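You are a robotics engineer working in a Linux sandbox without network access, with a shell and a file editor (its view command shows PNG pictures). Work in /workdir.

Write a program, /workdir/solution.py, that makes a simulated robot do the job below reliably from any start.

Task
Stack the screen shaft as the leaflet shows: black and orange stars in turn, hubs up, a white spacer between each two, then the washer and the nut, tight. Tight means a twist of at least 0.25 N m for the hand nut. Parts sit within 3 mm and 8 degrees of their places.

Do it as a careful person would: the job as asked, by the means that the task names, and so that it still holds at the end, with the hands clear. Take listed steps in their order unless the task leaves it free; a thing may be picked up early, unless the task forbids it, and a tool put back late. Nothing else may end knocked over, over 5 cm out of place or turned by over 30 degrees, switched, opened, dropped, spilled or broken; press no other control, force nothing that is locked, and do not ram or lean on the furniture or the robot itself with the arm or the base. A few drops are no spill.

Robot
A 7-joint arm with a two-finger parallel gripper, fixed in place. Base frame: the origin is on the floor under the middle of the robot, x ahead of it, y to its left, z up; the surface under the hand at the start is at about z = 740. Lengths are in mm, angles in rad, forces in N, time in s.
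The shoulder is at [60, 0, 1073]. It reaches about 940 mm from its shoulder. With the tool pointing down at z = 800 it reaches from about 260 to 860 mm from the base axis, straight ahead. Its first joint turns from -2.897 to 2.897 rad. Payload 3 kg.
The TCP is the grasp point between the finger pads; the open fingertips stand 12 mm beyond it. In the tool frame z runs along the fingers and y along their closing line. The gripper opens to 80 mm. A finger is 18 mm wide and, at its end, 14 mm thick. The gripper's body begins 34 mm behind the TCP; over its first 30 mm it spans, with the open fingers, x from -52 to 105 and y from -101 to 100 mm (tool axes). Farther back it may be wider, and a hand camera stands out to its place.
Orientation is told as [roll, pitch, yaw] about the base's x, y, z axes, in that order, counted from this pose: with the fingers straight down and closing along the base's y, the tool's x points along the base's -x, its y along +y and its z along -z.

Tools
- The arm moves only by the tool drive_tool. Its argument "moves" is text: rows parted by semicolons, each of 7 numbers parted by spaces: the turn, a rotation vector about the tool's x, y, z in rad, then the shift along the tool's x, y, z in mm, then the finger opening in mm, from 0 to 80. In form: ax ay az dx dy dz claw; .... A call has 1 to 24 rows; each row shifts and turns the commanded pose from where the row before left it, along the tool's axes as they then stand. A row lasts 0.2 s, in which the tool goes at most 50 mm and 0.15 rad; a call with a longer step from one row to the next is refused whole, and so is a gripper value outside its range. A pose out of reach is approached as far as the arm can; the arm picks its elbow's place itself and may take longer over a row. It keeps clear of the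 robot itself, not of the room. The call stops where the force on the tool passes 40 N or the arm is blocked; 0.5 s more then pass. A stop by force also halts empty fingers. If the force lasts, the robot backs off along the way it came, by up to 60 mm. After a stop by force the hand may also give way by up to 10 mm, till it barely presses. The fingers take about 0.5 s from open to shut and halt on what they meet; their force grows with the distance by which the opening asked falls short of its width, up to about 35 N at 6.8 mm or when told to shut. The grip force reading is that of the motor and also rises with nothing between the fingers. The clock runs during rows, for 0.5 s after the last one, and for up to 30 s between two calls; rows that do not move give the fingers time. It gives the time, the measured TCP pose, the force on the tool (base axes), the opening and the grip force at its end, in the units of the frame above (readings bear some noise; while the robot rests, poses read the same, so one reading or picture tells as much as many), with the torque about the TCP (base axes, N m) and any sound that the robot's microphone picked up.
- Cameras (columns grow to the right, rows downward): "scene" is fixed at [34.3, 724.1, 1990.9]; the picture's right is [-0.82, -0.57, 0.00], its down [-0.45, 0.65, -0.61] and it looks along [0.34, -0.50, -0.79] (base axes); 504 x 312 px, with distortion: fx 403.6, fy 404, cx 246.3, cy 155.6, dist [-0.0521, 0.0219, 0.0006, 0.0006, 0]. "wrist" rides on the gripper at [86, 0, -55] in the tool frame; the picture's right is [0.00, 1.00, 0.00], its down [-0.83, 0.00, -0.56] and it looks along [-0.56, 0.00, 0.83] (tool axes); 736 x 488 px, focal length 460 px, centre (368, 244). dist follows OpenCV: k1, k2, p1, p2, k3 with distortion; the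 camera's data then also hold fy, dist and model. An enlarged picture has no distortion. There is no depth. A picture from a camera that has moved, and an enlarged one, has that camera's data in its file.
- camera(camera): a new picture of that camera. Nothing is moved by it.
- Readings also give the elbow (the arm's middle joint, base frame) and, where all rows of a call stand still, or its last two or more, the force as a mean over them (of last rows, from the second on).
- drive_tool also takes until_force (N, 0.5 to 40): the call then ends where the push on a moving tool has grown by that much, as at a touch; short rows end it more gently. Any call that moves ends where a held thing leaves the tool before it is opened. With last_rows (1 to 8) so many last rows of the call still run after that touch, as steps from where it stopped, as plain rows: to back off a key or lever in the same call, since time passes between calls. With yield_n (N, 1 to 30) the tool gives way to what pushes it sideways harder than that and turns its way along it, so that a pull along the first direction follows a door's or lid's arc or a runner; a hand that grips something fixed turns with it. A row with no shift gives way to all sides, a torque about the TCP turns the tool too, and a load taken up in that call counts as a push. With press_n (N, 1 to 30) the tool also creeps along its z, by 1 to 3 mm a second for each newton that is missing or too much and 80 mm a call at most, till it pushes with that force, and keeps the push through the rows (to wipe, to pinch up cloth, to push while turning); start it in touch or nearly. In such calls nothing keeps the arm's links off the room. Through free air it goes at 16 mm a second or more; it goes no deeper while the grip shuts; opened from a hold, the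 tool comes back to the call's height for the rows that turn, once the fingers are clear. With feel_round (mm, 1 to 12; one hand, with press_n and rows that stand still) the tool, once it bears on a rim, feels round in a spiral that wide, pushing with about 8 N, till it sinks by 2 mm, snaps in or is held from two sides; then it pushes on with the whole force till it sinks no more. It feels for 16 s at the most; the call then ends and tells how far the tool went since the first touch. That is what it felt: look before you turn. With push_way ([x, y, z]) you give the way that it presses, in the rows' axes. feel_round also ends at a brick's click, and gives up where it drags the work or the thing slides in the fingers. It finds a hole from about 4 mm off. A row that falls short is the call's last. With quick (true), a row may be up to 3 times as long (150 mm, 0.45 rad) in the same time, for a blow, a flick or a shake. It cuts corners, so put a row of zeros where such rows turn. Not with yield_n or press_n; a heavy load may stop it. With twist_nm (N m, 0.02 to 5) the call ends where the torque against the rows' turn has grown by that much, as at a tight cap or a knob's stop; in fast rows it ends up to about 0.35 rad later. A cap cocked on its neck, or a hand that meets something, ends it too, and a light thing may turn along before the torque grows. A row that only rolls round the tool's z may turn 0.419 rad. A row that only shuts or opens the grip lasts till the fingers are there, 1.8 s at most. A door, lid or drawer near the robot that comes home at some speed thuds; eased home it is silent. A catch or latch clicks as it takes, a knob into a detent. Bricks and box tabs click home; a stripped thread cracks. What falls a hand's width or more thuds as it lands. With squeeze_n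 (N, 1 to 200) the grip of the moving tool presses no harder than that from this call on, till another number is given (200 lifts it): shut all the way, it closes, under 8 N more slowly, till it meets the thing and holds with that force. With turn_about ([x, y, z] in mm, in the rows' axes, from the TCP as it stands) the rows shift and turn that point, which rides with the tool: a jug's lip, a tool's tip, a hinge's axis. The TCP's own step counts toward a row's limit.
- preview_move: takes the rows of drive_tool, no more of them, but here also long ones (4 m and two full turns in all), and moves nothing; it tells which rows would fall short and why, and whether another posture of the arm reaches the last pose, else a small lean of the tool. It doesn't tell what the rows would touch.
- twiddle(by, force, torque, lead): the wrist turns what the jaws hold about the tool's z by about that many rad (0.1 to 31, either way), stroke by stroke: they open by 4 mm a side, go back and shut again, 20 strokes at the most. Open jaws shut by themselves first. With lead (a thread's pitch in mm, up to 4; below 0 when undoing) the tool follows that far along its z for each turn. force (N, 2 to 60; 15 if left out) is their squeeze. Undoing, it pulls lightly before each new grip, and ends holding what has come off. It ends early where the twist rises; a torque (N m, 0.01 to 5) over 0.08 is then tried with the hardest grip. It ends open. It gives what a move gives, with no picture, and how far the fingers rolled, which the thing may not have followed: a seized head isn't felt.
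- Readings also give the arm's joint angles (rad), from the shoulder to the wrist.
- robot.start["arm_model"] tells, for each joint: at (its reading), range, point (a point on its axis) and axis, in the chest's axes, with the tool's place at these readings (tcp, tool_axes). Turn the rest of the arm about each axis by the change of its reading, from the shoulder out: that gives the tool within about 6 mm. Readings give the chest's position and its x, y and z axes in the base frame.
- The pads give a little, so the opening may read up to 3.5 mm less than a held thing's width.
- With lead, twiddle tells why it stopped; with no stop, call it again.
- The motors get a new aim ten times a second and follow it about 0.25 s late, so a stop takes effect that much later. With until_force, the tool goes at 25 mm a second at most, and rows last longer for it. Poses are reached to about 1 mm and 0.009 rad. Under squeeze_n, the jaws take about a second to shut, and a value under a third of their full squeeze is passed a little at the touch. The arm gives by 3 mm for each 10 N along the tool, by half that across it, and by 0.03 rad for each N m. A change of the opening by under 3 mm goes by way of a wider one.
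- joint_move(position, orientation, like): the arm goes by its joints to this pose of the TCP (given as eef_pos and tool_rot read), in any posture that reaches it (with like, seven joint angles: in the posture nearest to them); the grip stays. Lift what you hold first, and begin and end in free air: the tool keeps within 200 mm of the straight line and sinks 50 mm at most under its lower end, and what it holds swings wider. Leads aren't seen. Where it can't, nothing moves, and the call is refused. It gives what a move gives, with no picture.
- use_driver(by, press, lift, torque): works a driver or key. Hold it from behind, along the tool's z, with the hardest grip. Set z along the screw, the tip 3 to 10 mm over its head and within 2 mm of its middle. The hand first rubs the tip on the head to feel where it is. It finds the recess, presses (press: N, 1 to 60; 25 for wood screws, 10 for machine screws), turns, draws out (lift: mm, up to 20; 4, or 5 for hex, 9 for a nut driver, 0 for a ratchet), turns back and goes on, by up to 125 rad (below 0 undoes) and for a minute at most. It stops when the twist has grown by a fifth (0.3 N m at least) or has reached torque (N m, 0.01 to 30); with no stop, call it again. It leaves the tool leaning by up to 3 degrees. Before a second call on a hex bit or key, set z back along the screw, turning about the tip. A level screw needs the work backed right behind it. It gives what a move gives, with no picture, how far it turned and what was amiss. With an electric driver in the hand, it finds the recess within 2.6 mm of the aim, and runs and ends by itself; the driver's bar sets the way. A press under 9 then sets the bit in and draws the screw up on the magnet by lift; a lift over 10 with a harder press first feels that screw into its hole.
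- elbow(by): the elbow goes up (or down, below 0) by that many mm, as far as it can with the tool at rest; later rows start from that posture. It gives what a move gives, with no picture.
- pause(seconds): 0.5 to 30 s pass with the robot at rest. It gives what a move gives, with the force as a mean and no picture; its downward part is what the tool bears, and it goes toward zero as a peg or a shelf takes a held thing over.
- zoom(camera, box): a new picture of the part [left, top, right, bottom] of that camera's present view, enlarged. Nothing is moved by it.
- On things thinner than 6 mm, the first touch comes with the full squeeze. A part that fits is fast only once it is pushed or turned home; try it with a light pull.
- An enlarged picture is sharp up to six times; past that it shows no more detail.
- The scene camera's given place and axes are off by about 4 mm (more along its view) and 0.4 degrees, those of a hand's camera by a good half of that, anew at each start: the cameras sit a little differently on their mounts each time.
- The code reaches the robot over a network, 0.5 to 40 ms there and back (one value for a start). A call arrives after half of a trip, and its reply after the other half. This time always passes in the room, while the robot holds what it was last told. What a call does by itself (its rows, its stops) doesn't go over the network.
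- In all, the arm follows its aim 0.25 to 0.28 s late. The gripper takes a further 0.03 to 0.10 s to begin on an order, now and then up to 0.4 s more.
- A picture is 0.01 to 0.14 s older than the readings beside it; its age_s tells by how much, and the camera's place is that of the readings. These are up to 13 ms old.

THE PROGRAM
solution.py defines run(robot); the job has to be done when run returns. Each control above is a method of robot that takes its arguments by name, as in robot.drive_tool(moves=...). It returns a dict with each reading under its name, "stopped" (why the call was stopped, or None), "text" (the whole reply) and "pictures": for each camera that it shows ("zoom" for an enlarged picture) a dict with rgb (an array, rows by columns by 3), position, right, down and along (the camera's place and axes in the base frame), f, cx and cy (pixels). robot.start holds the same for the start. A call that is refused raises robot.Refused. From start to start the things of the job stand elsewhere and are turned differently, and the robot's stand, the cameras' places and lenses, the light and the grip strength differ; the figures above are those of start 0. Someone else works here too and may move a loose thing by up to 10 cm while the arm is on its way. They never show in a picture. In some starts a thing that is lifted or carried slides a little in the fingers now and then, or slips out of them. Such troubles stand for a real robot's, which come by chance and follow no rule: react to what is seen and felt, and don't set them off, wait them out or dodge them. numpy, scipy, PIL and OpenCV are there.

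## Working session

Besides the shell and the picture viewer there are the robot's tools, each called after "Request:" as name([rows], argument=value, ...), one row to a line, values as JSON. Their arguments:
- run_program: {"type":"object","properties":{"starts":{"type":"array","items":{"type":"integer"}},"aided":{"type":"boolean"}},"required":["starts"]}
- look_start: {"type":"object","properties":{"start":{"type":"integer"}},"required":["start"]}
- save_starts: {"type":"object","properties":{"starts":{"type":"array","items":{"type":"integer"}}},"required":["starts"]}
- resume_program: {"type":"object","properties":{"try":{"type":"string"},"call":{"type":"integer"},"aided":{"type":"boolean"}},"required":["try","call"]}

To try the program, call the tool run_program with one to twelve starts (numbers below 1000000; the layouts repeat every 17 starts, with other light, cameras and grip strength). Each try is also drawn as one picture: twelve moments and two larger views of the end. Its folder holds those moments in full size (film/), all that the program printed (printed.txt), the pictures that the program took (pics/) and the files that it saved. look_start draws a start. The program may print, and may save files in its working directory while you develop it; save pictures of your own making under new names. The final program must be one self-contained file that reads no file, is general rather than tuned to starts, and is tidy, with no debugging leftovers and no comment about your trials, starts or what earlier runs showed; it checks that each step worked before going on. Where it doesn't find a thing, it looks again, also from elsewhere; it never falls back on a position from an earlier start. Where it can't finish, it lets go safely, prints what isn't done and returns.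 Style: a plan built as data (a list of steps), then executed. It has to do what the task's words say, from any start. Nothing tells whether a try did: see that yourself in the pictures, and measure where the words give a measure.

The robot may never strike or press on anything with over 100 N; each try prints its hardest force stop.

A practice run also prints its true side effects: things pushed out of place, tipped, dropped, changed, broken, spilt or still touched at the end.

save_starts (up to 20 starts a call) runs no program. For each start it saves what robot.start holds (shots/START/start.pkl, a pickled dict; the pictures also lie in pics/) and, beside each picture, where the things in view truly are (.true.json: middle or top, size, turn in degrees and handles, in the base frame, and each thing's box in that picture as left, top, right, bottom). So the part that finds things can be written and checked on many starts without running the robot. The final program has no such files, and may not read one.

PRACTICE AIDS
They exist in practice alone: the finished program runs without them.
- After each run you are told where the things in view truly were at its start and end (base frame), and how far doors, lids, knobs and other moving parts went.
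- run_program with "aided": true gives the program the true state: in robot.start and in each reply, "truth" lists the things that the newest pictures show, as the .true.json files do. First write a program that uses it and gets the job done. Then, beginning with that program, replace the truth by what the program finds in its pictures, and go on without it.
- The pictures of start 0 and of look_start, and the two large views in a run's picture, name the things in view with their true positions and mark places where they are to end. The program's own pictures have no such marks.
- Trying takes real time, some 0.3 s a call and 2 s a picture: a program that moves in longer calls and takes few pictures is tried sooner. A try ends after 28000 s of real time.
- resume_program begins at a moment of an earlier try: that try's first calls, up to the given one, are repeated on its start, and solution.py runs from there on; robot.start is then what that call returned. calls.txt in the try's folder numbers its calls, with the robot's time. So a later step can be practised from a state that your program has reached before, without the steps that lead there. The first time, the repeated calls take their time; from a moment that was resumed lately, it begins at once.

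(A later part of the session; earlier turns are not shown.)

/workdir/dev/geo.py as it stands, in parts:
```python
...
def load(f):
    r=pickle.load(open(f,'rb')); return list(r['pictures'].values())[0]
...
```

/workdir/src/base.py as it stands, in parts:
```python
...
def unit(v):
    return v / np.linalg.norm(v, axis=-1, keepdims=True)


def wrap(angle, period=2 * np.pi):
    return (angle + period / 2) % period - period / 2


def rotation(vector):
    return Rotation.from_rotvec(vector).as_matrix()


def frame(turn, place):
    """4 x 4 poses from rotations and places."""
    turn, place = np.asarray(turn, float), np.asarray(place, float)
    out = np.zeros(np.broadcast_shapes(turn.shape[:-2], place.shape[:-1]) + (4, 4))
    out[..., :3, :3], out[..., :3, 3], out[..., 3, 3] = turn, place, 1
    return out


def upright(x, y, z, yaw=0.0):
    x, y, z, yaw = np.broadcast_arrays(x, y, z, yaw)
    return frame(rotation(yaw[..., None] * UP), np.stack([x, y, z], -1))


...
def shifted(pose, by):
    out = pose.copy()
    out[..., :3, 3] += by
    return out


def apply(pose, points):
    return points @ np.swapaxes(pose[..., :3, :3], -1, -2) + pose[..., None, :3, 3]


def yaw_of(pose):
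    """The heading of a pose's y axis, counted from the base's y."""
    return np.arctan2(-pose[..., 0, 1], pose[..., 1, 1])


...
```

View /workdir/dev/v1.png

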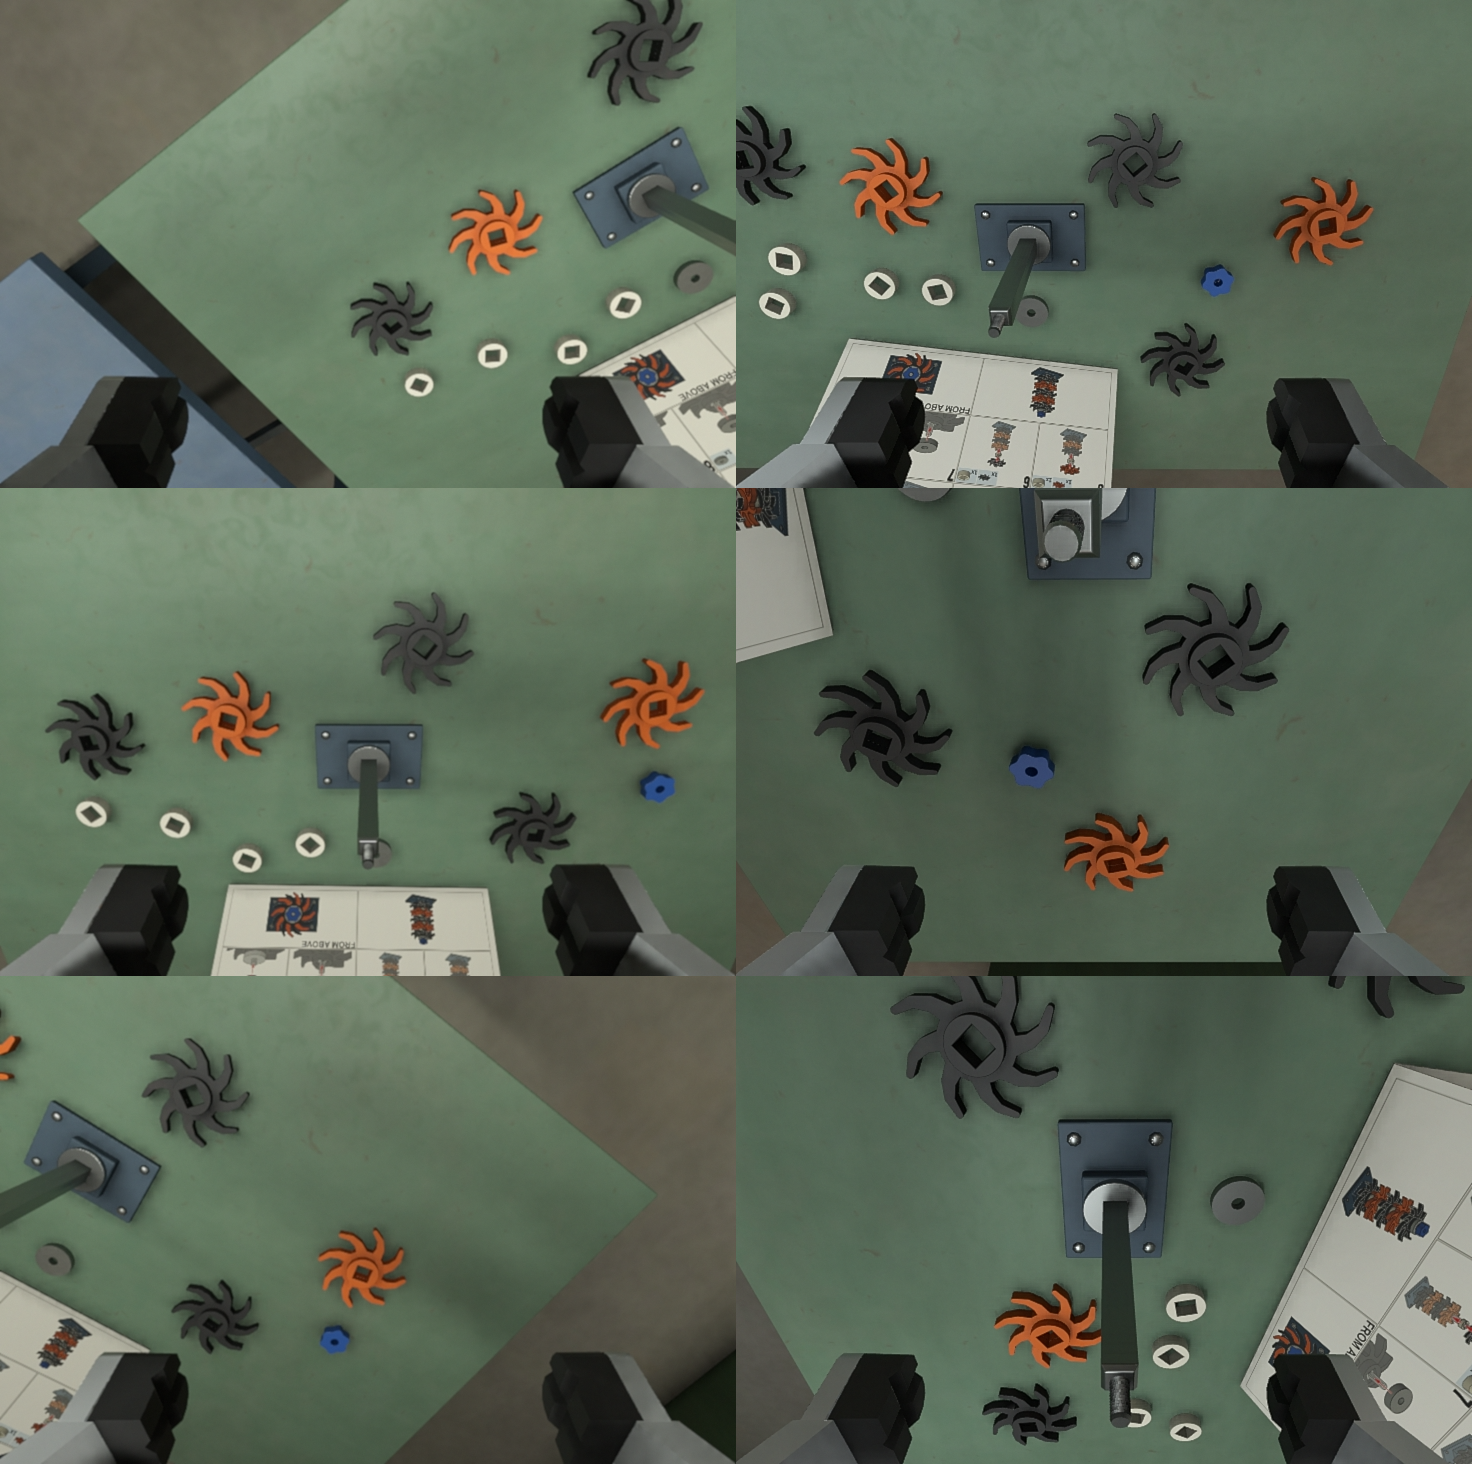

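```bash
cd /workdir; cat > src/shapes.py <<'E'
# ---------------------------------------------------------------- the things

def polar(radius, angle):
    return np.stack([radius * np.cos(angle), radius * np.sin(angle)], -1)


def circle(diameter, count=48):
    return polar(diameter / 2, np.arange(count) * 2 * np.pi / count)


def rectangle(depth, width):
    return np.array([(1, 1), (-1, 1), (-1, -1), (1, -1)]) * (depth / 2, width / 2)


def star_outline(phase):
    """Eight bent arms; the phase (degrees) sets them against the square hole."""
    radius, angle = np.array([(30.8, -12.6), (43.6, -1.0), (55.4, 11.0), (64.7, 24.0), (65.6, 26.0),
                              (64.5, 27.9), (61.9, 27.9), (50.2, 17.7), (39.3, 12.6), (30.8, 13.6),
                              (30.8, 23.0)]).T
    return np.vstack([polar(radius, np.radians(angle + phase + 45 * k)) for k in range(8)])


def nut_outline():
    angle = np.arange(72) * np.pi / 36
    return polar(20.7 + 2.1 * np.cos(6 * angle), angle)


class Shape:
    """Upright prisms (outline, bottom, top), a hole through them, and points on their edges."""

    CELL = 0.5

    def __init__(self, prisms, hole=None, gap=2.5):
        self.height = max(top for _, _, top in prisms)
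        self.radius = max(np.linalg.norm(outline, axis=1).max() for outline, _, _ in prisms)
        rims = [(outline, top, 1.0) for outline, _, top in prisms] + [(prisms[0][0], 0, 0.3)]
        if hole is not None:
            rims += [(hole, self.height, 1.5), (hole, 0, 0.3)]
        edges = [self._along(outline, z, gap) for outline, z, _ in rims]
        self.points, self.tangents = np.concatenate(edges, 1)
        self.weights = np.concatenate([np.full(e.shape[1], r[2]) for e, r in zip(edges, rims)])
        self.middle = int(self.radius / self.CELL) + 4
        self.relief = np.zeros((2 * self.middle + 1,) * 2, np.float32)
        for outline, _, top in prisms + ([] if hole is None else [(hole, 0, 0)]):
            corners = np.round((outline / self.CELL + self.middle) * 16).astype(np.int32)
            cv2.fillPoly(self.relief, [corners], float(top), shift=4)
        self.relief = cv2.erode(self.relief, np.ones((3, 3)))

    @staticmethod
    def _along(outline, z, gap):
        steps = np.roll(outline, -1, 0) - outline
        lengths = np.linalg.norm(steps, axis=1)
        ends = np.cumsum(lengths)
        count = max(24, int(ends[-1] / gap) // 4 * 4)
        at = (np.arange(count) + 0.5) * ends[-1] / count
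        k = np.searchsorted(ends, at)
        tangents = unit(steps[k])
        points = outline[k] + tangents * (at - ends[k] + lengths[k])[:, None]
        return np.stack([np.c_[points, np.full(count, z)], np.c_[tangents, np.zeros(count)]])

    def exposed(self, eye):
        """Which edge points the thing itself does not hide from an eye (in its own frame)."""
        rays = eye - self.points
        rays /= np.abs(rays[:, 2:])
        rise = np.arange(1.0, self.height + 1, 1.5)
        path = self.points[:, None] + rays[:, None] * rise[:, None]
        cells = np.clip(np.round(path[..., :2] / self.CELL + self.middle), 0, 2 * self.middle)
        cells = cells.astype(int)
        inside = (path[..., 2] > 0) & (path[..., 2] < self.relief[cells[..., 1], cells[..., 0]])
        return ~inside.any(1)


@dataclass(frozen=True)
class Kind:
    """A sort of part, as it lies on the table."""
    name: str
    shape: Shape
    colour: str       # its class in a picture
    face: tuple       # height, inner and outer radius of a ring that shows this colour
    period: float     # the turn after which it looks the same
    width: float      # between the pads
    shoulder: float   # the fingertips have to stay above this height


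def star(name, phase):
    shape = Shape([(star_outline(phase), 0, 12), (circle(45), 12, 24)], rectangle(23, 23))
    return Kind(name + " star", shape, name, (16, 19, 28), np.pi / 2, 45, 12)


BLACK, ORANGE = star("black", BLACK_PHASE), star("orange", ORANGE_PHASE)
SPACER = Kind("spacer", Shape([(circle(44), 0, 16)], rectangle(23, 23), 2), "white",
              (16, 15, 20), np.pi / 2, 44, 0)
WASHER = Kind("washer", Shape([(circle(50), 0, 10)], circle(13.2), 2), "grey",
              (10, 9, 22), 0.0, 50, 0)
NUT = Kind("nut", Shape([(nut_outline(), 0, 20)], circle(13.2), 1.5), "blue",
           (20, 9, 17), np.pi / 3, 40, 0)
KINDS = (BLACK, ORANGE, SPACER, WASHER, NUT)

COLLAR, SQUARE_TOP, STUD_TOP = 34.0, 217.0, 243.5  # heights on the shaft, over the table
STAND = Shape([(rectangle(99, 149), 0, 8), (circle(56), 8, COLLAR),
               (rectangle(22, 22), COLLAR, SQUARE_TOP - 3.5), (circle(10), SQUARE_TOP, STUD_TOP)])
LEAFLET_WIDTH, LEAFLET_DEPTH = 418.0, 198.0
LEAFLET_FOOT, LEAFLET_TOP = np.array([0.0, 8.0]), np.array([148.0, 267.0])  # (behind, above)
E
sed -i 's/BLACK_PHASE/-29.0/; s/ORANGE_PHASE/-21.5/' src/shapes.py
cat > src/vision.py <<'E'
# ---------------------------------------------------------------- seeing

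TINTS = {"table": (0.0, 0.0), "grey": (0.2, 0.16), "orange": (0.7, -0.3), "blue": (-0.1, 0.45)}


def camera_pose(picture):
    axes = np.column_stack([picture["right"], picture["down"], picture["along"]])
    return frame(Rotation.from_matrix(axes).as_matrix(), picture["position"])


def look_up(image, pixels):
    """Values of an image at (rows x columns x 2) pixel positions; zero outside it."""
    return cv2.remap(image, pixels.astype(np.float32), None, cv2.INTER_LINEAR)


class View:
    """A picture from the hand camera. Its lens holds the camera's place on the tool."""

    def __init__(self, picture, lens, opening):
        self.given, self.lens = camera_pose(picture), lens
        self.f, self.centre = picture["f"], np.array([picture["cx"], picture["cy"]]) - 0.5
        self.rgb = picture["rgb"].astype(np.float32)
        self.free = self._beside_fingers(opening)
        self.contrasts = {}

    @property
    def pose(self):
        return self.given @ self.lens.error

    @property
    def tool(self):
        return self.given @ np.linalg.inv(self.lens.mount)

    def project(self, points, pose=None):
        local = apply(np.linalg.inv(self.pose if pose is None else pose), points)
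        return self.centre + self.f * local[..., :2] / np.maximum(local[..., 2:], 1.0)

    def scale(self, point):
        """Pixels per mm at a point."""
        return self.f / max(20.0, (point - self.pose[:3, 3]) @ self.pose[:3, 2])

    def _beside_fingers(self, opening):
        free = np.zeros(self.rgb.shape[:2], np.float32)
        free[3:-3, 3:-3] = 1
        for side in (-1, 1):
            for sections in (((13, 11, 16), (-12, 12, 18)), ((-8, 12, 18), (-34, 13, 32))):
                corners = [(x, side * (opening / 2 + y), z) for z, half, thick in sections
                           for x in (-half, half) for y in (-1.5, thick)]
                pixels = self.project(np.array(corners), self.lens.mount @ self.lens.error)
                cv2.fillConvexPoly(free, cv2.convexHull(pixels.astype(np.int32)), 0.0)
        return free

    @cached_property
    def colours(self):
        """A mask for each colour class. Tint and brightness are taken against the table's."""
        log = np.log(cv2.GaussianBlur(self.rgb, (0, 0), 0.7) + 5)
        tint, light = log[..., ::2] - log[..., 1:2], log.mean(2)
        green = (tint.max(2) < -0.05) & (tint.sum(2) < -0.2) & (self.free > 0)
        if green.sum() < 500:
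            green = self.free > 0
        tint -= np.median(tint[green], 0)
        light -= np.percentile(light[green], 60)
        nearest = np.argmin([np.linalg.norm(tint - t, axis=2) for t in TINTS.values()], 0)
        masks = {name: nearest == k for k, name in enumerate(TINTS)}
        masks["white"] = masks["grey"] & (light > 0.2)
        masks["black"] = masks["grey"] & (light < 0.05)
        return {name: mask * self.free for name, mask in masks.items()}

    def ground_grid(self, z, area, cell):
        """The points of a level plane over an area (x0, x1, y0, y1), and their pixels."""
        x, y = np.meshgrid(np.arange(*area[:2], cell), np.arange(*area[2:], cell))
        points = np.stack([x, y, np.full_like(x, z)], -1)
        return points, self.project(points)

    def contrast(self, blur):
        """The tensor (xx, xy, yy) of relative colour change, at a blur in pixels."""
        blur = 2 ** (round(2 * np.log2(max(blur, 0.7))) / 2)
        if blur not in self.contrasts:
            log = np.log(cv2.GaussianBlur(self.rgb, (0, 0), blur) + 10)
            dy, dx = (2.5 * blur * d for d in np.gradient(log, axis=(0, 1)))
            tensor = np.stack([(dx * dx).sum(2), (dx * dy).sum(2), (dy * dy).sum(2)], -1)
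            self.contrasts[blur] = (tensor * self.free[..., None]).astype(np.float32)
        return self.contrasts[blur]

    def outline(self, shape, pose, chosen):
        """Pixels and picture normals of chosen edge points, for one pose or many."""
        points, tangents = shape.points[chosen], shape.tangents[chosen]
        pixels = self.project(apply(pose, points))
        along = self.project(apply(pose, points + 0.2 * tangents)) - pixels
        along /= np.linalg.norm(along, axis=-1, keepdims=True) + 1e-9
        return pixels, along[..., ::-1] * (1, -1)

    def in_sight(self, shape, pose):
        """Which edge points of a thing this picture can show."""
        eye = (np.linalg.inv(pose) @ self.pose)[:3, 3]
        pixels = self.project(apply(pose, shape.points))
        return shape.exposed(eye) & (look_up(self.free, pixels[None])[0] > 0.99)


class Lens:
    """The hand camera's given place on the tool, and the error of that place."""

    def __init__(self, tool, picture):
        self.mount = np.linalg.inv(tool) @ camera_pose(picture)
        self.error = np.eye(4)


def nudged(pose, by):
    """A pose after a shift and a turn (six numbers) in its own frame."""
    return pose @ frame(rotation(by[..., 3:]), by[..., :3])


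def search(view, shape, pose, reach, count=3000):
    """The pose within a reach (six half ranges) whose upper edges lie best on the picture's."""
    random = np.random.default_rng(0)
    upper = np.flatnonzero(shape.weights >= 1)
    upper = upper[::1 + len(upper) // 200]
    scale = view.scale(pose[:3, 3])
    best = np.zeros((1, 6))
    for share, blur, keep in ((1.0, 1.4, 12), (0.2, 0.9, 6), (0.07, 0.5, 1)):
        tries = best[np.arange(count) % len(best)]
        tries[len(best):] += share * reach * random.uniform(-1, 1, (count - len(best), 6))
        pixels, normals = view.outline(shape, nudged(pose, tries), upper)
        xx, xy, yy = np.moveaxis(look_up(view.contrast(blur * scale), pixels), -1, 0)
        nx, ny = np.moveaxis(normals, -1, 0)
        across = np.maximum(0, nx * nx * xx + 2 * nx * ny * xy + ny * ny * yy)
        strength = np.sqrt(np.maximum(0, 3 * across - 2 * (xx + yy)))
        score = strength / (strength + 0.3) @ shape.weights[upper]
        best = tries[np.argsort(-score)[:keep]]
        count = max(600, count // 3)
    return nudged(pose, best[0])


class Match:
    """For each visible edge point of a thing, the edge beside it in a picture."""

    def __init__(self, view, shape, pose, reach):
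        self.view = view
        seen = view.in_sight(shape, pose)
        self.share = seen[shape.weights >= 1].mean()
        self.points, self.rank = shape.points[seen], shape.weights[seen]
        self.normals, self.places, self.weights = np.zeros((0, 2)), np.zeros(0), np.zeros(0)
        if seen.any():
            self._find_edges(*view.outline(shape, pose, seen), reach)

    def _find_edges(self, pixels, normals, reach):
        offsets = np.arange(-reach - 1.5, reach + 1.6, 0.5)
        lines = pixels[:, None] + offsets[:, None] * normals[:, None]
        sideways = normals[:, None, ::-1] * (1, -1)
        profile = sum(look_up(self.view.rgb, lines + k * sideways) for k in (-1, 0, 1)) / 3
        change = np.linalg.norm(profile[:, 4:] - profile[:, :-4], axis=2)
        relative = change / (np.linalg.norm(profile[:, 4:] + profile[:, :-4], axis=2) / 2 + 15)
        left, mid, right = change[:, :-2], change[:, 1:-1], change[:, 2:]
        offsets, relative = offsets[3:-3], relative[:, 1:-1]
        merit = ((mid >= left) & (mid > right)) * relative * np.exp(-(offsets / reach) ** 2)
        k = np.arange(len(pixels)), merit.argmax(1)
        between_samples = 0.25 * (right - left)[k] / np.maximum((2 * mid - left - right)[k], 1e-6)
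        strength = relative[k] * (merit[k] > 0)
        self.normals = normals
        self.places = (pixels * normals).sum(1) + offsets[k[1]] + np.clip(between_samples, -1, 1)
        self.weights = strength ** 2 / (strength ** 2 + 0.08 ** 2)

    def misfit(self, pose, camera=None):
        """Pixels from the model's edges to the picture's."""
        pixels = self.view.project(apply(pose, self.points), camera)
        return (pixels * self.normals).sum(1) - self.places

    def support(self, pose):
        """The share of the visible upper edges that the picture bears out."""
        upper = self.rank >= 1
        close = np.abs(self.misfit(pose)) < 0.9 + 0.2 * self.view.scale(pose[:3, 3])
        return float((self.weights * close)[upper].mean()) if upper.sum() > 12 else 0.0


def least_misfit(misfit, weights, spread, tolerance):
    """Robust least squares about zero, with a prior spread for each unknown (0: fixed)."""
    free = np.flatnonzero(spread)
    x = np.zeros(len(spread))
    now = misfit(x)
    steps = 0.01 * np.diag(spread)[free]
    slopes = np.array([(misfit(step) - now) / 0.01 for step in steps])
    for _ in range(4):
        left = now + x[free] @ slopes
        trust = slopes * weights / (1 + (left / tolerance) ** 2)
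        x[free] = -np.linalg.solve(trust @ slopes.T + np.eye(len(free)), trust @ now)
    return x * spread


def refine(views, shape, pose, spread):
    """Fit a thing's edges to pictures. Returns its pose and how well the best one bears it out."""
    for mm, tolerance in ((1.5, 1.5), (1.0, 1.0), (0.5, 0.6), (0.5, 0.6)):
        matches = [Match(v, shape, pose, max(2.0, mm * v.scale(pose[:3, 3]))) for v in views]
        weights = np.concatenate([m.weights * m.rank for m in matches])
        if weights.sum() < 5:
            return pose, 0.0
        pose = nudged(pose, least_misfit(
            lambda x: np.concatenate([m.misfit(nudged(pose, x)) for m in matches]),
            weights, spread, tolerance))
    return pose, max(m.support(pose) * min(1.0, m.share / 0.35) for m in matches)


def level(shift, turn):
    """Six half ranges for a thing that lies flat."""
    return np.array([shift, shift, 0, 0, 0, turn])


def fit_lying(view, kind, pose, shift=10.0):
    """The pose of a part that lies flat near a pose, at any turn, and its support."""
    pose = search(view, kind.shape, pose, level(shift, kind.period / 2))
    turns = (0, np.pi / 4) if kind.shoulder else (0,)  # a star's arms leave the hole's turn open
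    spread = level(3, 0.1 if kind.period else 0)
    fits = [refine([view], kind.shape, pose @ upright(0, 0, 0, t), spread) for t in turns]
    return max(fits, key=lambda fit: fit[1])


def ring_share(mask, known, inner, outer, cell):
    """For each cell, the share of a ring round it that a mask covers, of what is known."""
    span = np.arange(-int(outer / cell), int(outer / cell) + 1) * cell
    radius = np.hypot(*np.meshgrid(span, span))
    ring = ((radius >= inner) & (radius <= outer)).astype(np.float32)
    covered, seen = (cv2.filter2D(m, -1, ring / ring.sum()) for m in (mask, known))
    return covered / np.maximum(seen, 0.75)


def peaks(score, points, least, apart):
    """The points of a score's highest peaks, no two of them close together."""
    score, found = score.copy(), []
    while score.max() > least and len(found) < 8:
        found.append(points[np.unravel_index(score.argmax(), score.shape)])
        score[np.linalg.norm(points - found[-1], axis=-1) < apart] = 0
    return found


def find_parts(view, kind, table, area=WORKSPACE, cell=2.0):
    """Poses and supports of the parts of a kind that a picture shows on the table."""
    height, inner, outer = kind.face
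    points, pixels = view.ground_grid(table + height, area, cell)
    own, green, known = (look_up(m, pixels) for m in
                         (view.colours[kind.colour], view.colours["table"], view.free))
    rim = kind.shape.radius
    score = ring_share(own, known, inner, outer, cell)
    score *= 1 - ring_share(own, known, rim + 5, rim + 14, cell)
    score *= ring_share(green, known, rim + 2, rim + 20, cell) > 0.3
    fits = [fit_lying(view, kind, upright(x, y, table)) for x, y, _ in peaks(score, points, 0.45, rim)]
    return [(pose, support) for pose, support in fits
            if support > SURE and shows_face(view, kind, pose) > 0.6]


def shows_face(view, kind, pose):
    """How much of a part's top has its colour, and of a star's arms as well."""
    ring = np.c_[circle(36), np.full(48, kind.shape.height)]
    pixels = view.project(apply(pose, ring))[None]
    return look_up(view.colours[kind.colour], pixels).sum() / max(look_up(view.free, pixels).sum(), 12)


def find_stand(views, table, cell=3.0):
    """The pose of the shaft's stand, from its blue plate; None if no picture shows it."""
    fits = []
    for view in views:
        points, pixels = view.ground_grid(table + 8, WORKSPACE, cell)
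        blue, known = look_up(view.colours["blue"], pixels), look_up(view.free, pixels)
        score = ring_share(blue, known, 34, 50, cell) * (1 - ring_share(blue, known, 95, 115, cell))
        for x, y, _ in peaks(score, points, 0.45, 120):
            middle = points[(blue > 0.5) & (np.hypot(points[..., 0] - x, points[..., 1] - y) < 110)]
            pose = upright(*(middle.min(0) + middle.max(0))[:2] / 2, table)
            pose = search(view, STAND, pose, level(14, np.pi / 2), 8000)
            fits.append(refine([view], STAND, pose, level(3, 0.05)))
    pose, support = max(fits, key=lambda fit: fit[1], default=(None, 0))
    return refine(views, STAND, pose, level(3, 0.05))[0] if support > 0.4 else None


def find_leaflet(views, table):
    """The pose of the middle of the leaflet's foot, x pointing behind it; None if not seen."""
    def sheet(across, up):
        behind, above = (LEAFLET_FOOT + np.outer(up, unit(LEAFLET_TOP - LEAFLET_FOOT))).T
        return np.c_[behind, across, above]

    def border(inset):
        foot, side = np.linspace(-195, 195, 21), np.linspace(15, 150, 8)
        return np.vstack([sheet(foot, np.full(21, inset))] + [
            sheet(np.full(8, s * (LEAFLET_WIDTH / 2 - inset)), side) for s in (-1, 1)])

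    def score(poses, inset):
        total = 0
        for view in views:
            paper = view.colours["white"] - view.colours["table"]
            inner, outer = (look_up(paper, view.project(apply(poses, border(d)))) for d in (inset, -inset))
            total = total + (inner - outer).mean(1)
        return total

    centres = []
    for view in views:
        points, pixels = view.ground_grid(table + 60, (300, 1400, -900, 900), 8.0)
        white = cv2.blur(look_up(view.colours["white"], pixels), (15, 15))
        centres += peaks(white, points, 0.6, 150)
    if not centres:
        return None
    random = np.random.default_rng(0)
    best = np.array([(x, y, np.arctan2(y, x) / 2) for x, y, _ in centres])
    for reach, inset in (((150, 200, 0.8), 30), ((40, 60, 0.15), 14), ((12, 20, 0.05), 6), ((4, 6, 0.02), 3)):
        tries = best[np.arange(6000) % len(best)] + random.uniform(-1, 1, (6000, 3)) * reach
        scores = score(upright(tries[:, 0], tries[:, 1], table, tries[:, 2]), inset)
        best = tries[np.argsort(-scores)[:15]]
    x, y, yaw = best.mean(0)
    return upright(x, y, table, yaw) if scores.max() > 0.9 else None


def calibrate(lens, views, things):
    """Fit the camera's error, the table's height and the things (shape, pose) to all pictures."""
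    spread = np.concatenate([(3, 3, 3, 0.006, 0.006, 0.006, 3)] + [(3, 3, 0.1)] * len(things))
    shapes, poses = zip(*things)

    def moved(x):
        return [shifted(pose @ upright(dx, dy, 0, turn), x[6] * UP)
                for pose, (dx, dy, turn) in zip(poses, x[7:].reshape(-1, 3))]

    def misfit(x):
        error, placed = nudged(lens.error, x[:6]), moved(x)
        return np.concatenate([m.misfit(placed[k], m.view.given @ error) for k, m in matches])

    for mm, tolerance in ((4.0, 2.5), (2.5, 1.5), (1.2, 0.8), (0.5, 0.5), (0.5, 0.5)):
        matches = [(k, Match(view, shapes[k], pose, max(2.0, mm * view.scale(pose[:3, 3]))))
                   for k, pose in enumerate(poses) for view in views]
        matches = [(k, m) for k, m in matches if m.share > 0.3 and (mm > 2 or m.support(poses[k]) > 0.4)]
        weights = np.concatenate([m.weights * (m.rank >= 1) for _, m in matches])
        x = least_misfit(misfit, weights, spread, tolerance)
        lens.error, poses = nudged(lens.error, x[:6]), moved(x)
    return poses
E
cat > src/head.py <<'E'
from dataclasses import dataclass
from functools import cached_property

import cv2
import numpy as np
from scipy.spatial.transform import Rotation

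WORKSPACE = (200.0, 1100.0, -800.0, 800.0)  # where parts are looked for: x from, to, y from, to
SURE = 0.55                                 # the share of a part's edges that has to be seen
E
cat > dev/env.py <<'E'
import pickle,time,sys,glob
for f in ['head','base','shapes','kin','vision']: exec(compile(open(f'/workdir/src/{f}.py').read(),f,'exec'))
np.set_printoptions(precision=2,suppress=True,linewidth=200)
def pose_of(r): return frame(Rotation.from_euler('xyz',r['tool_rot']).as_matrix()@DOWN,r['eef_pos'])
def draw(view,items,k=2,gain=1.0):
    im=cv2.resize(np.clip(view.rgb[:,:,::-1]*gain*(0.6+0.4*view.free[...,None]),0,255).astype('u1'),None,fx=k,fy=k,interpolation=cv2.INTER_CUBIC)
    for shape,pose in items:
        s=view.in_sight(shape,pose)
        for (u,v),w in zip(view.project(apply(pose,shape.points[s])),shape.weights[s]):
            cv2.circle(im,(int((u+.5)*k),int((v+.5)*k)),1,(0,0,255) if w>=1 else (255,255,0),-1)
    return im
E
cat > dev/starfit.py <<'E'
exec(open('/workdir/dev/env.py').read())
s=pickle.load(open('shots/0/start.pkl','rb')); lens=Lens(pose_of(s),s['pictures']['wrist'])
from scipy.optimize import least_squares
def ld(f): return list(pickle.load(open(f,'rb'))['pictures'].values())[0]
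for name,f,xy,yaw in (('orange','so_topz',(515.5,-229.6),7.6),('black','sb_topz',(501.4,127.4),17.5)):
    v=View(ld(f'runs/004_start0/{f}.pkl'),lens,80); v.free[:]=1
    hub=Shape([(circle(45),0,24)],rectangle(23,23),1.0); hub.weights[hub.weights<1]=0
    pose,sup=refine([v],hub,upright(*xy,740,np.radians(yaw)),level(3,.1)); print(name,pose[:3,3],np.degrees(yaw_of(pose)),sup)
    m=Match(v,hub,pose,3); r=m.misfit(pose)/v.scale(pose[:3,3]); rr=np.linalg.norm(m.points[:,:2],axis=1)
    print('hub/hole offs',np.median(r[(rr>20)&(m.rank>=1)]),np.median(r[(rr<20)&(m.rank>=1)]))
    # mean polar picture
    g=np.arange(-5,70,0.1); h=np.arange(-25,45,0.1); X,Y=np.meshgrid(g,h); acc=[]
    for k in range(8):
        P=apply(pose@upright(0,0,0,k*np.pi/4),np.stack([X,Y,np.full_like(X,12)],-1))
        acc.append(look_up(v.rgb,v.project(P)))
    im=np.mean(acc,0)[:,:,::-1]*(1 if name=='orange' else 1.8); im=np.clip(im,0,255).astype('u1').copy()
    o=(ORANGE if name=='orange' else BLACK).shape
    for p in o.points[o.points[:,2]==12]: cv2.circle(im,(int((p[0]+5)*10),int((p[1]+25)*10)),2,(0,0,255),-1)
    cv2.imwrite(f'dev/{name}.png',im)
cv2.imwrite('dev/v1.png',np.hstack([cv2.imread(f'dev/{n}.png') for n in('orange','black')]))
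E
python3 dev/starfit.py
```

```text
orange [ 515.7 -229.4  740. ] 7.6917662556724915 0.9656525254249573
hub/hole offs -0.03957880455182091 0.24495409621678815
black [501.25 127.38 740.  ] 18.720136844190765 0.8931130170822144
hub/hole offs 0.025116008830479628 0.14184729244577976
```

View /workdir/dev/v1.png

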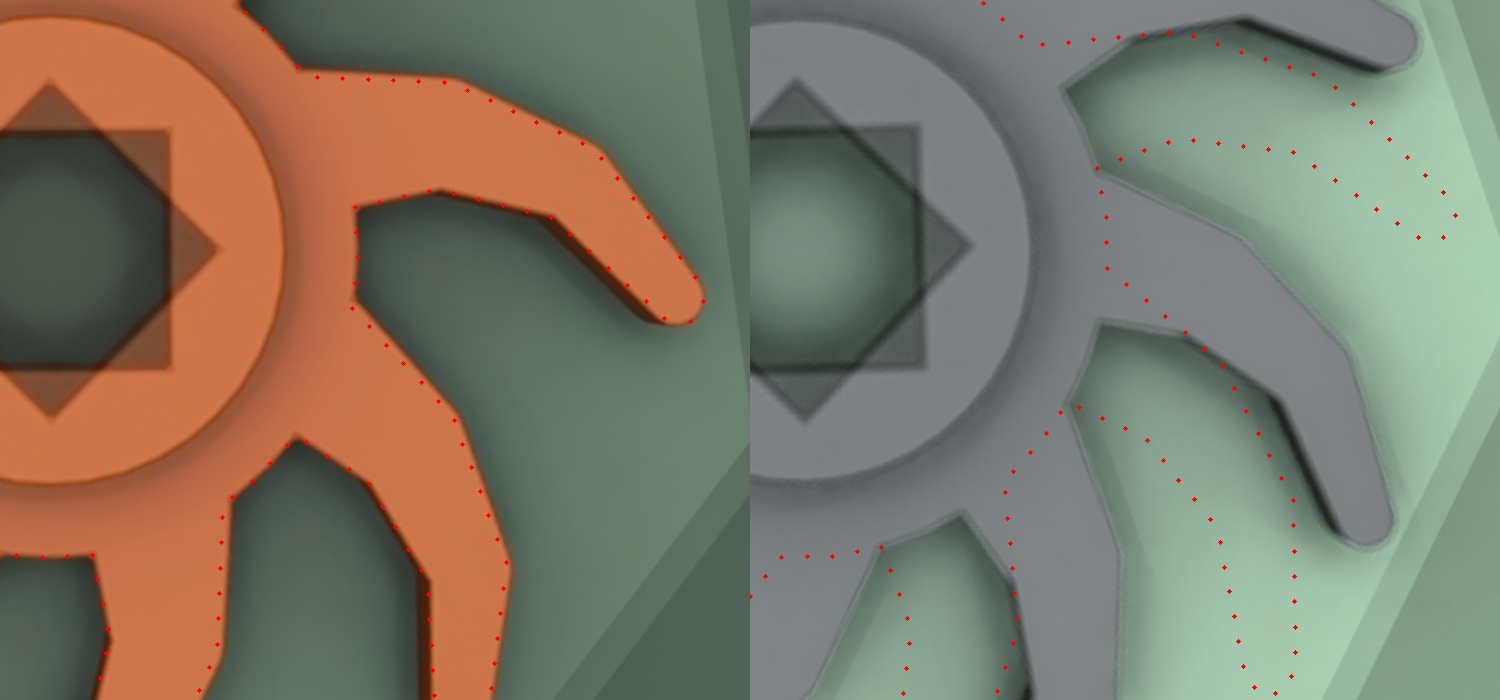

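```bash
cd /workdir; python3 - <<'E'
import re
s=open('src/shapes.py').read()
a=s.index("    radius, angle = np.array([(30.8"); b=s.index("    return np.vstack([polar(radius")
s=s[:a]+"""    radius, angle = np.array([(30.8, -13.6), (44.3, -0.2), (55.9, 12.1), (65.1, 25.8), (65.6, 27.3),
                              (64.8, 28.9), (62.9, 29.5), (61.5, 28.9), (50.4, 18.7), (39.4, 13.8),
                              (30.9, 14.7), (30.9, 23.0)]).T
"""+s[b:]
s=s.replace('star("black", -29.0), star("orange", -21.5)','star("black", 0.0), star("orange", -22.5)').replace('rectangle(23, 23)','rectangle(23.2, 23.2)')
open('src/shapes.py','w').write(s)
E
cat > dev/t_survey.py <<'E'
exec(open('/workdir/dev/env.py').read())
def kind_of(t):
    n=t['name']
    if 'screen star' in n: return BLACK if t['size'][0]<128 else ORANGE
    return {'star spacer':SPACER,'end washer':WASHER,'hand nut':NUT}.get(n)
for s in map(int,sys.argv[1:]):
    d=pickle.load(open(f'runs/007_start{s}/survey.pkl','rb')); st=d['start']
    lens=Lens(pose_of(st),st['pictures']['wrist'])
    views=[View(l['pic'],lens,80) for l in d['log']]
    t0=time.time(); stand=find_stand(views[:3],740); t1=time.time(); leaf=find_leaflet(views[:3],740); t2=time.time()
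    found=[]
    for v in views[:3]:
        for k in KINDS:
            for p,sup in find_parts(v,k,740): found.append((k,p,sup))
    t3=time.time()
    found.sort(key=lambda f:-f[2]); things=[]
    for k,p,sup in found:
        if all(np.linalg.norm(p[:3,3]-q[:3,3])>30 for _,q,_ in things): things.append((k,p,sup))
    poses=calibrate(lens,views,[(STAND,stand)]+[(k.shape,p) for k,p,_ in things]); t4=time.time()
    print(s,'stand',poses[0][:3,3],round(np.degrees(yaw_of(poses[0])),2),'leaf',leaf[:2,3],round(np.degrees(yaw_of(leaf)),1),'n',len(found),len(things),'t',np.diff([t0,t1,t2,t3,t4]).round(1),'lens',lens.error[:3,3],Rotation.from_matrix(lens.error[:3,:3]).as_rotvec(degrees=True))
    out=[]
    for (k,p0,sup),p in zip(things,poses[1:]):
        tr=min((t for t in st['truth'] if kind_of(t) is k),key=lambda t:np.linalg.norm(p[:2,3]-t['centre'][:2]))
        out.append('%s %.2f (%.1f %.1f %.0f)'%(k.name[:2],sup,*(p[:2,3]-tr['centre'][:2]),np.degrees(wrap(yaw_of(p)-np.radians(tr['yaw']),k.period)) if k.period else 0))
    print('    ',' '.join(out))
    cv2.imwrite('dev/v1.png',draw(views[4],[(STAND,poses[0])]+[(k.shape,p) for (k,_,_),p in zip(things,poses[1:])]))
E
python3 dev/t_survey.py 1 2 3 4 5 6 7 8 0
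```

```text
1 stand [590.74   0.06 742.57] 0.04 leaf [787.96 -87.94] -2.0 n 26 13 t [ 6.8  0.9 31.   4.1] lens [ 0.27  1.94 -1.73] [ 0.44 -0.06  0.06]
     sp 0.99 (0.3 0.4 0) sp 0.99 (-0.1 -0.1 0) sp 0.99 (-0.5 1.5 0) sp 0.99 (-0.4 0.6 -1) or 0.97 (0.5 0.6 -0) nu 0.96 (0.6 -0.3 -0) or 0.96 (0.1 0.2 -0) bl 0.91 (0.2 0.6 0) bl 0.91 (0.3 0.5 0) bl 0.90 (0.3 0.3 -1) wa 0.86 (0.1 -0.1 0) sp 0.62 (212.1 5.4 -12) wa 0.57 (-228.3 -454.7 0)
2 stand [ 590.14 -101.36  741.56] 0.3 leaf [818.12 -57.25] 1.4 n 22 12 t [ 3.3  1.  29.9  4.4] lens [0.9  2.13 2.69] [-0.13  0.11 -0.12]
     sp 0.99 (0.3 -0.4 0) sp 0.99 (-0.1 -0.2 0) sp 0.98 (0.4 0.2 -0) sp 0.98 (-0.6 -0.2 0) nu 0.94 (-0.9 -1.5 0) or 0.94 (0.7 -1.2 0) or 0.94 (-0.3 -1.1 0) bl 0.88 (-0.8 -0.8 -0) wa 0.85 (0.2 -0.9 0) bl 0.83 (0.0 -0.5 0) bl 0.80 (-0.3 -0.8 -0) wa 0.61 (128.2 112.1 0)
3 stand [640.21 -50.73 739.73] 0.03 leaf [870.8  -62.32] 0.8 n 25 12 t [ 6.1  1.1 32.9  4.3] lens [2.15 0.2  0.51] [0.15 0.08 0.15]
     sp 0.99 (0.1 0.2 1) sp 0.99 (0.1 0.2 0) sp 0.99 (-0.3 0.7 0) sp 0.99 (-0.6 0.2 0) nu 0.96 (-0.9 -0.9 -0) or 0.96 (0.1 0.3 -0) or 0.94 (0.1 -0.1 -0) bl 0.89 (0.3 0.2 0) bl 0.88 (0.2 0.1 0) bl 0.87 (0.4 -0.2 -0) wa 0.81 (0.2 0.2 0) wa 0.64 (83.6 -280.2 0)
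4 stand [690.77   0.28 739.72] 0.12 leaf [922.78 -18.03] -0.9 n 25 11 t [ 6.9  1.3 32.   4.1] lens [0.42 0.2  3.45] [ 0.1   0.08 -0.05]
     sp 0.98 (-0.0 0.6 -0) sp 0.98 (0.5 0.5 0) sp 0.98 (0.1 0.1 1) sp 0.98 (0.7 0.6 -0) nu 0.94 (-1.3 -0.9 -0) or 0.92 (0.5 -0.6 0) or 0.91 (0.6 0.8 -0) bl 0.86 (0.1 0.7 0) bl 0.85 (-0.7 -0.1 1) bl 0.82 (0.9 -0.1 -0) wa 0.74 (-0.1 0.4 0)
5 stand [590.07  49.76 745.32] 0.16 leaf [824.76  49.05] -0.1 n 23 11 t [ 8.5  1.1 33.   3.9] lens [ 0.17  1.26 -5.8 ] [ 0.41 -0.06  0.02]
     sp 0.98 (-0.7 -0.3 0) sp 0.98 (-0.4 0.1 -0) sp 0.98 (-0.7 0.6 -0) sp 0.98 (-1.8 0.3 -0) or 0.93 (-0.2 0.5 0) nu 0.93 (-1.7 -0.7 0) or 0.92 (-0.9 0.3 -1) bl 0.82 (-0.8 0.3 -0) bl 0.81 (-0.4 0.4 0) wa 0.78 (-0.4 0.6 0) bl 0.78 (-0.3 1.1 -1)
6 stand [ 589.44 -100.42  740.35] 0.22 leaf [820.48 -56.07] -0.9 n 25 11 t [ 3.6  1.1 31.4  4.3] lens [-0.29  1.19 -1.28] [ 0.2  -0.02  0.03]
     sp 0.99 (-1.0 0.4 -0) sp 0.99 (-0.7 0.8 0) sp 0.99 (-1.4 1.2 -0) sp 0.98 (-0.4 1.0 1) nu 0.95 (-1.0 -0.0 -0) or 0.94 (-0.8 0.5 -0) or 0.93 (-0.3 0.1 -0) bl 0.86 (-0.6 0.1 0) wa 0.84 (-1.1 0.8 0) bl 0.84 (-0.9 0.6 -0) bl 0.82 (-0.8 0.1 -0)
7 stand [640.36 -99.42 739.73] -0.32 leaf [ 836.6  -186.74] -8.0 n 24 11 t [ 5.8  1.  31.9  4.2] lens [ 1.82 -1.05 -0.54] [ 0.15 -0.08 -0.06]
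     sp 0.99 (-0.7 0.3 -0) sp 0.99 (-0.2 0.2 -0) sp 0.99 (-0.4 1.1 0) sp 0.99 (0.2 0.1 -0) nu 0.96 (-0.4 -0.7 0) or 0.94 (0.0 -0.3 -0) or 0.94 (0.1 0.3 0) bl 0.90 (0.6 0.2 0) bl 0.89 (0.5 0.1 -0) bl 0.85 (0.2 -0.1 -0) wa 0.75 (-0.2 0.2 0)
8 stand [639.43 -51.21 741.75] 0.11 leaf [842.29  -0.51] -1.0 n 24 11 t [ 4.7  0.9 28.9  3.9] lens [-0.41  0.67 -1.72] [-0.06 -0.12  0.1 ]
     sp 0.99 (-0.3 -0.0 -0) sp 0.99 (-1.4 0.4 -0) sp 0.99 (-1.0 -0.4 -0) sp 0.99 (-0.8 0.2 -0) nu 0.96 (-1.4 -1.0 1) or 0.95 (-0.7 -0.7 -0) or 0.95 (-0.4 -1.0 0) bl 0.89 (-0.7 -0.6 0) bl 0.88 (0.1 -0.1 0) bl 0.86 (-0.1 -0.1 -0) wa 0.83 (-0.6 -0.8 0)
0 stand [590.46 -49.49 742.01] -0.23 leaf [815.93  -9.87] -0.3 n 24 11 t [ 6.7  0.9 27.   3.5] lens [ 0.02  1.39 -3.55] [0.3  0.05 0.01]
     sp 0.99 (-0.5 1.5 1) sp 0.99 (0.1 1.5 -0) sp 0.99 (-0.7 2.7 0) sp 0.99 (-0.1 1.3 0) nu 0.96 (-0.6 0.6 0) or 0.96 (0.6 1.3 0) or 0.95 (0.1 1.0 0) bl 0.94 (0.3 1.4 0) wa 0.91 (0.2 1.2 0) bl 0.90 (0.2 1.1 -0) bl 0.87 (-0.4 1.4 -0)
```

View /workdir/dev/v1.png

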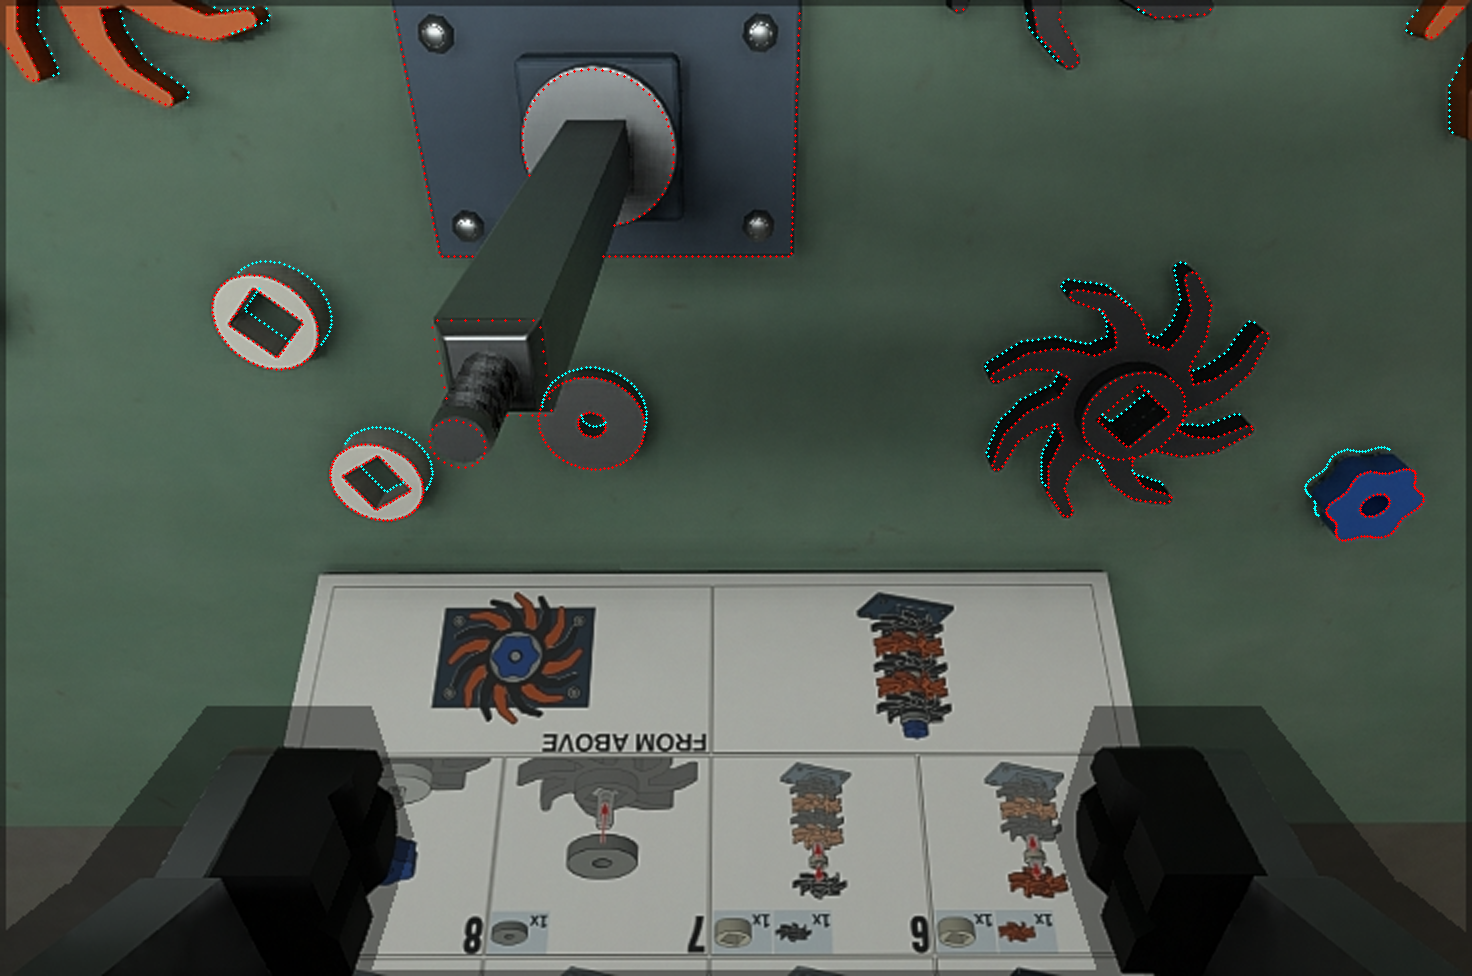

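```bash
cd /workdir; cat > dev/t_cal.py <<'E'
exec(open('/workdir/dev/env.py').read())
def kind_of(t):
    n=t['name']
    if 'screen star' in n: return BLACK if t['size'][0]<128 else ORANGE
    return {'star spacer':SPACER,'end washer':WASHER,'hand nut':NUT}.get(n)
ST={0:(590,-50),1:(590,0),2:(590,-100),3:(640,-50),4:(690,0),5:(590,50),6:(590,-100),7:(640,-100),8:(640,-50)}
for s in map(int,sys.argv[1:]):
    d=pickle.load(open(f'runs/007_start{s}/survey.pkl','rb')); st=d['start']
    lens=Lens(pose_of(st),st['pictures']['wrist'])
    views=[View(st['pictures']['wrist'],lens,80)]+[View(l['pic'],lens,80) for l in d['log']]
    things=[(STAND,upright(*ST[s],740))]+[(kind_of(t).shape,upright(*t['centre'][:2],740,np.radians(t['yaw']))) for t in st['truth'] if kind_of(t)]
    poses=calibrate(lens,views,things); e0=lens.error.copy()
    print(s,poses[0][:3,3],e0[:3,3],Rotation.from_matrix(e0[:3,:3]).as_rotvec(degrees=True))
    for i,v in enumerate(views):
        err=e0.copy()
        ms=[(p,Match(v,sh,p,3)) for (sh,_),p in zip(things,poses)]
        ms=[(p,m) for p,m in ms if m.share>0.3]
        r=np.concatenate([m.misfit(p) for p,m in ms]); w=np.concatenate([m.weights*(m.rank>=1) for p,m in ms])
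        tp=[t[1] for t,p0 in zip(things,poses) for p,m in ms if p is p0]
        x=least_misfit(lambda x:np.concatenate([m.misfit(p,v.given@nudged(e0,x)) for p,(_,m) in zip(tp,ms)]),w,np.array([9,9,9,.02,.02,.02]),1.0)
        e=nudged(e0,x); T=(v.given@e); 
        last=([st]+[l['last'] for l in d['log']])[i]
        print('   mad %.2f'%np.median(abs(r[w>.5])),len(ms),e[:3,3],Rotation.from_matrix(e[:3,:3]).as_rotvec(degrees=True),'world',T[:3,3]-v.given[:3,3],'mount',(np.linalg.inv(pose_of(last))@v.given)[:3,3])
E
python3 dev/t_cal.py 0 5 2
```

```text
0 [589.63 -49.67 740.53] [ 0.21  0.24 -2.44] [0.25 0.03 0.01]
   mad 0.30 10 [ 0.43 -0.74 -2.35] [ 0.17 -0.07 -0.03] world [-1.93  0.42  1.52] mount [ 85.2   0.  -54.7]
   mad 0.20 9 [ 2.16 -0.63 -2.6 ] [ 0.14 -0.21 -0.  ] world [-0.04  2.67  2.16] mount [ 85.35   0.25 -55.01]
   mad 0.27 12 [-0.72 -1.41 -2.32] [ 0.11  0.   -0.02] world [-2.2  -0.73  1.59] mount [ 85.41   0.25 -54.95]
   mad 0.27 6 [-1.39 -2.43 -2.6 ] [ 0.11  0.12 -0.04] world [-1.82 -3.02  1.45] mount [ 85.28  -0.38 -54.91]
   mad 0.40 6 [ 0.49  0.53 -1.92] [ 0.46 -0.02 -0.1 ] world [-0.5  -0.65  1.88] mount [ 85.39  -0.12 -54.67]
   mad 0.25 6 [-0.25  0.83 -2.22] [ 0.37 -0.02 -0.02] world [-0.56 -0.25  2.3 ] mount [ 85.3    0.44 -54.9 ]
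   mad 0.32 8 [-0.79 -0.03 -1.56] [0.14 0.2  0.21] world [-0.79  0.91  1.28] mount [ 85.68   0.38 -54.94]
   mad 0.39 8 [-0.59  1.24 -1.24] [0.45 0.22 0.18] world [-0.5   0.45  1.72] mount [ 85.77   0.11 -54.66]
5 [589.74  51.18 731.15] [ 1.46 -7.16  3.86] [-0.17 -0.09 -0.03]
   mad 0.55 8 [-0.37 -2.02 -1.6 ] [ 0.13 -0.01  0.24] world [-2.57 -0.37  0.19] mount [ 85.3   -0.01 -55.2 ]
   mad 0.33 8 [-2.18 -6.45 -0.64] [-0.16  0.16  0.06] world [-6.32  1.84 -1.86] mount [ 85.29   0.55 -55.03]
   mad 0.40 12 [-0.19 -4.86 -1.65] [-0.04 -0.06  0.02] world [-5.12 -0.19 -0.34] mount [ 85.37  -0.17 -54.86]
   mad 0.58 7 [-1.35 -5.71 -1.59] [-0.07 -0.   -0.1 ] world [-4.   -4.53 -0.72] mount [ 85.58  -0.   -54.74]
   mad 1.15 7 [ 0.57 -3.98 -3.69] [-0.14  0.02 -0.28] world [-0.56 -5.37  0.81] mount [ 85.89  -0.42 -55.07]
   mad 0.55 7 [-0.88 -2.63 -2.54] [0.06 0.1  0.29] world [-3.6  -0.89  0.63] mount [ 85.21  -0.37 -54.43]
   mad 1.55 8 [ 8.19 -5.84 -2.38] [-0.39 -1.11 -0.4 ] world [ 8.18  6.18 -1.37] mount [ 85.65   0.32 -54.79]
   mad 1.24 8 [ 0.7  -7.43 -0.48] [-0.96 -0.02 -0.01] world [ 6.26  1.5  -3.8 ] mount [ 86.06   0.2  -54.9 ]
2 [ 590.24 -100.46  741.64] [0.92 2.39 2.67] [-0.11  0.11 -0.11]
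   mad 0.31 10 [1.4  1.26 3.51] [-0.19  0.11 -0.1 ] world [ 3.02  1.4  -2.19] mount [ 85.6  -0.4 -55. ]
   mad 0.27 10 [ 1.35 -1.01  2.85] [-0.31  0.1  -0.02] world [ 0.92  1.   -3.02] mount [ 85.15  -0.32 -55.31]
   mad 0.34 10 [ 2.16 -0.74  3.12] [-0.38  0.07 -0.05] world [ 0.52  2.16 -3.16] mount [ 85.55  -0.69 -54.72]
   mad 0.29 6 [-0.96  0.44  2.77] [-0.33  0.33 -0.06] world [ 1.76  0.07 -2.38] mount [ 85.96  -0.64 -55.07]
   mad 0.36 6 [1.47 2.15 3.61] [-0.13 -0.01 -0.16] world [-1.47  3.81 -1.78] mount [ 86.1    0.03 -54.7 ]
   mad 0.32 6 [1.07 2.32 3.38] [-0.03  0.15 -0.03] world [ 3.82  1.08 -1.48] mount [ 85.49  -0.23 -54.67]
   mad 0.34 9 [0.24 0.84 2.85] [-0.12  0.24  0.06] world [ 0.23 -2.3  -1.88] mount [ 85.09  -0.07 -55.07]
   mad 0.40 10 [-0.05  1.92  3.52] [-0.    0.15 -0.06] world [-3.37 -1.15 -1.84] mount [ 85.51   0.34 -55.03]
```

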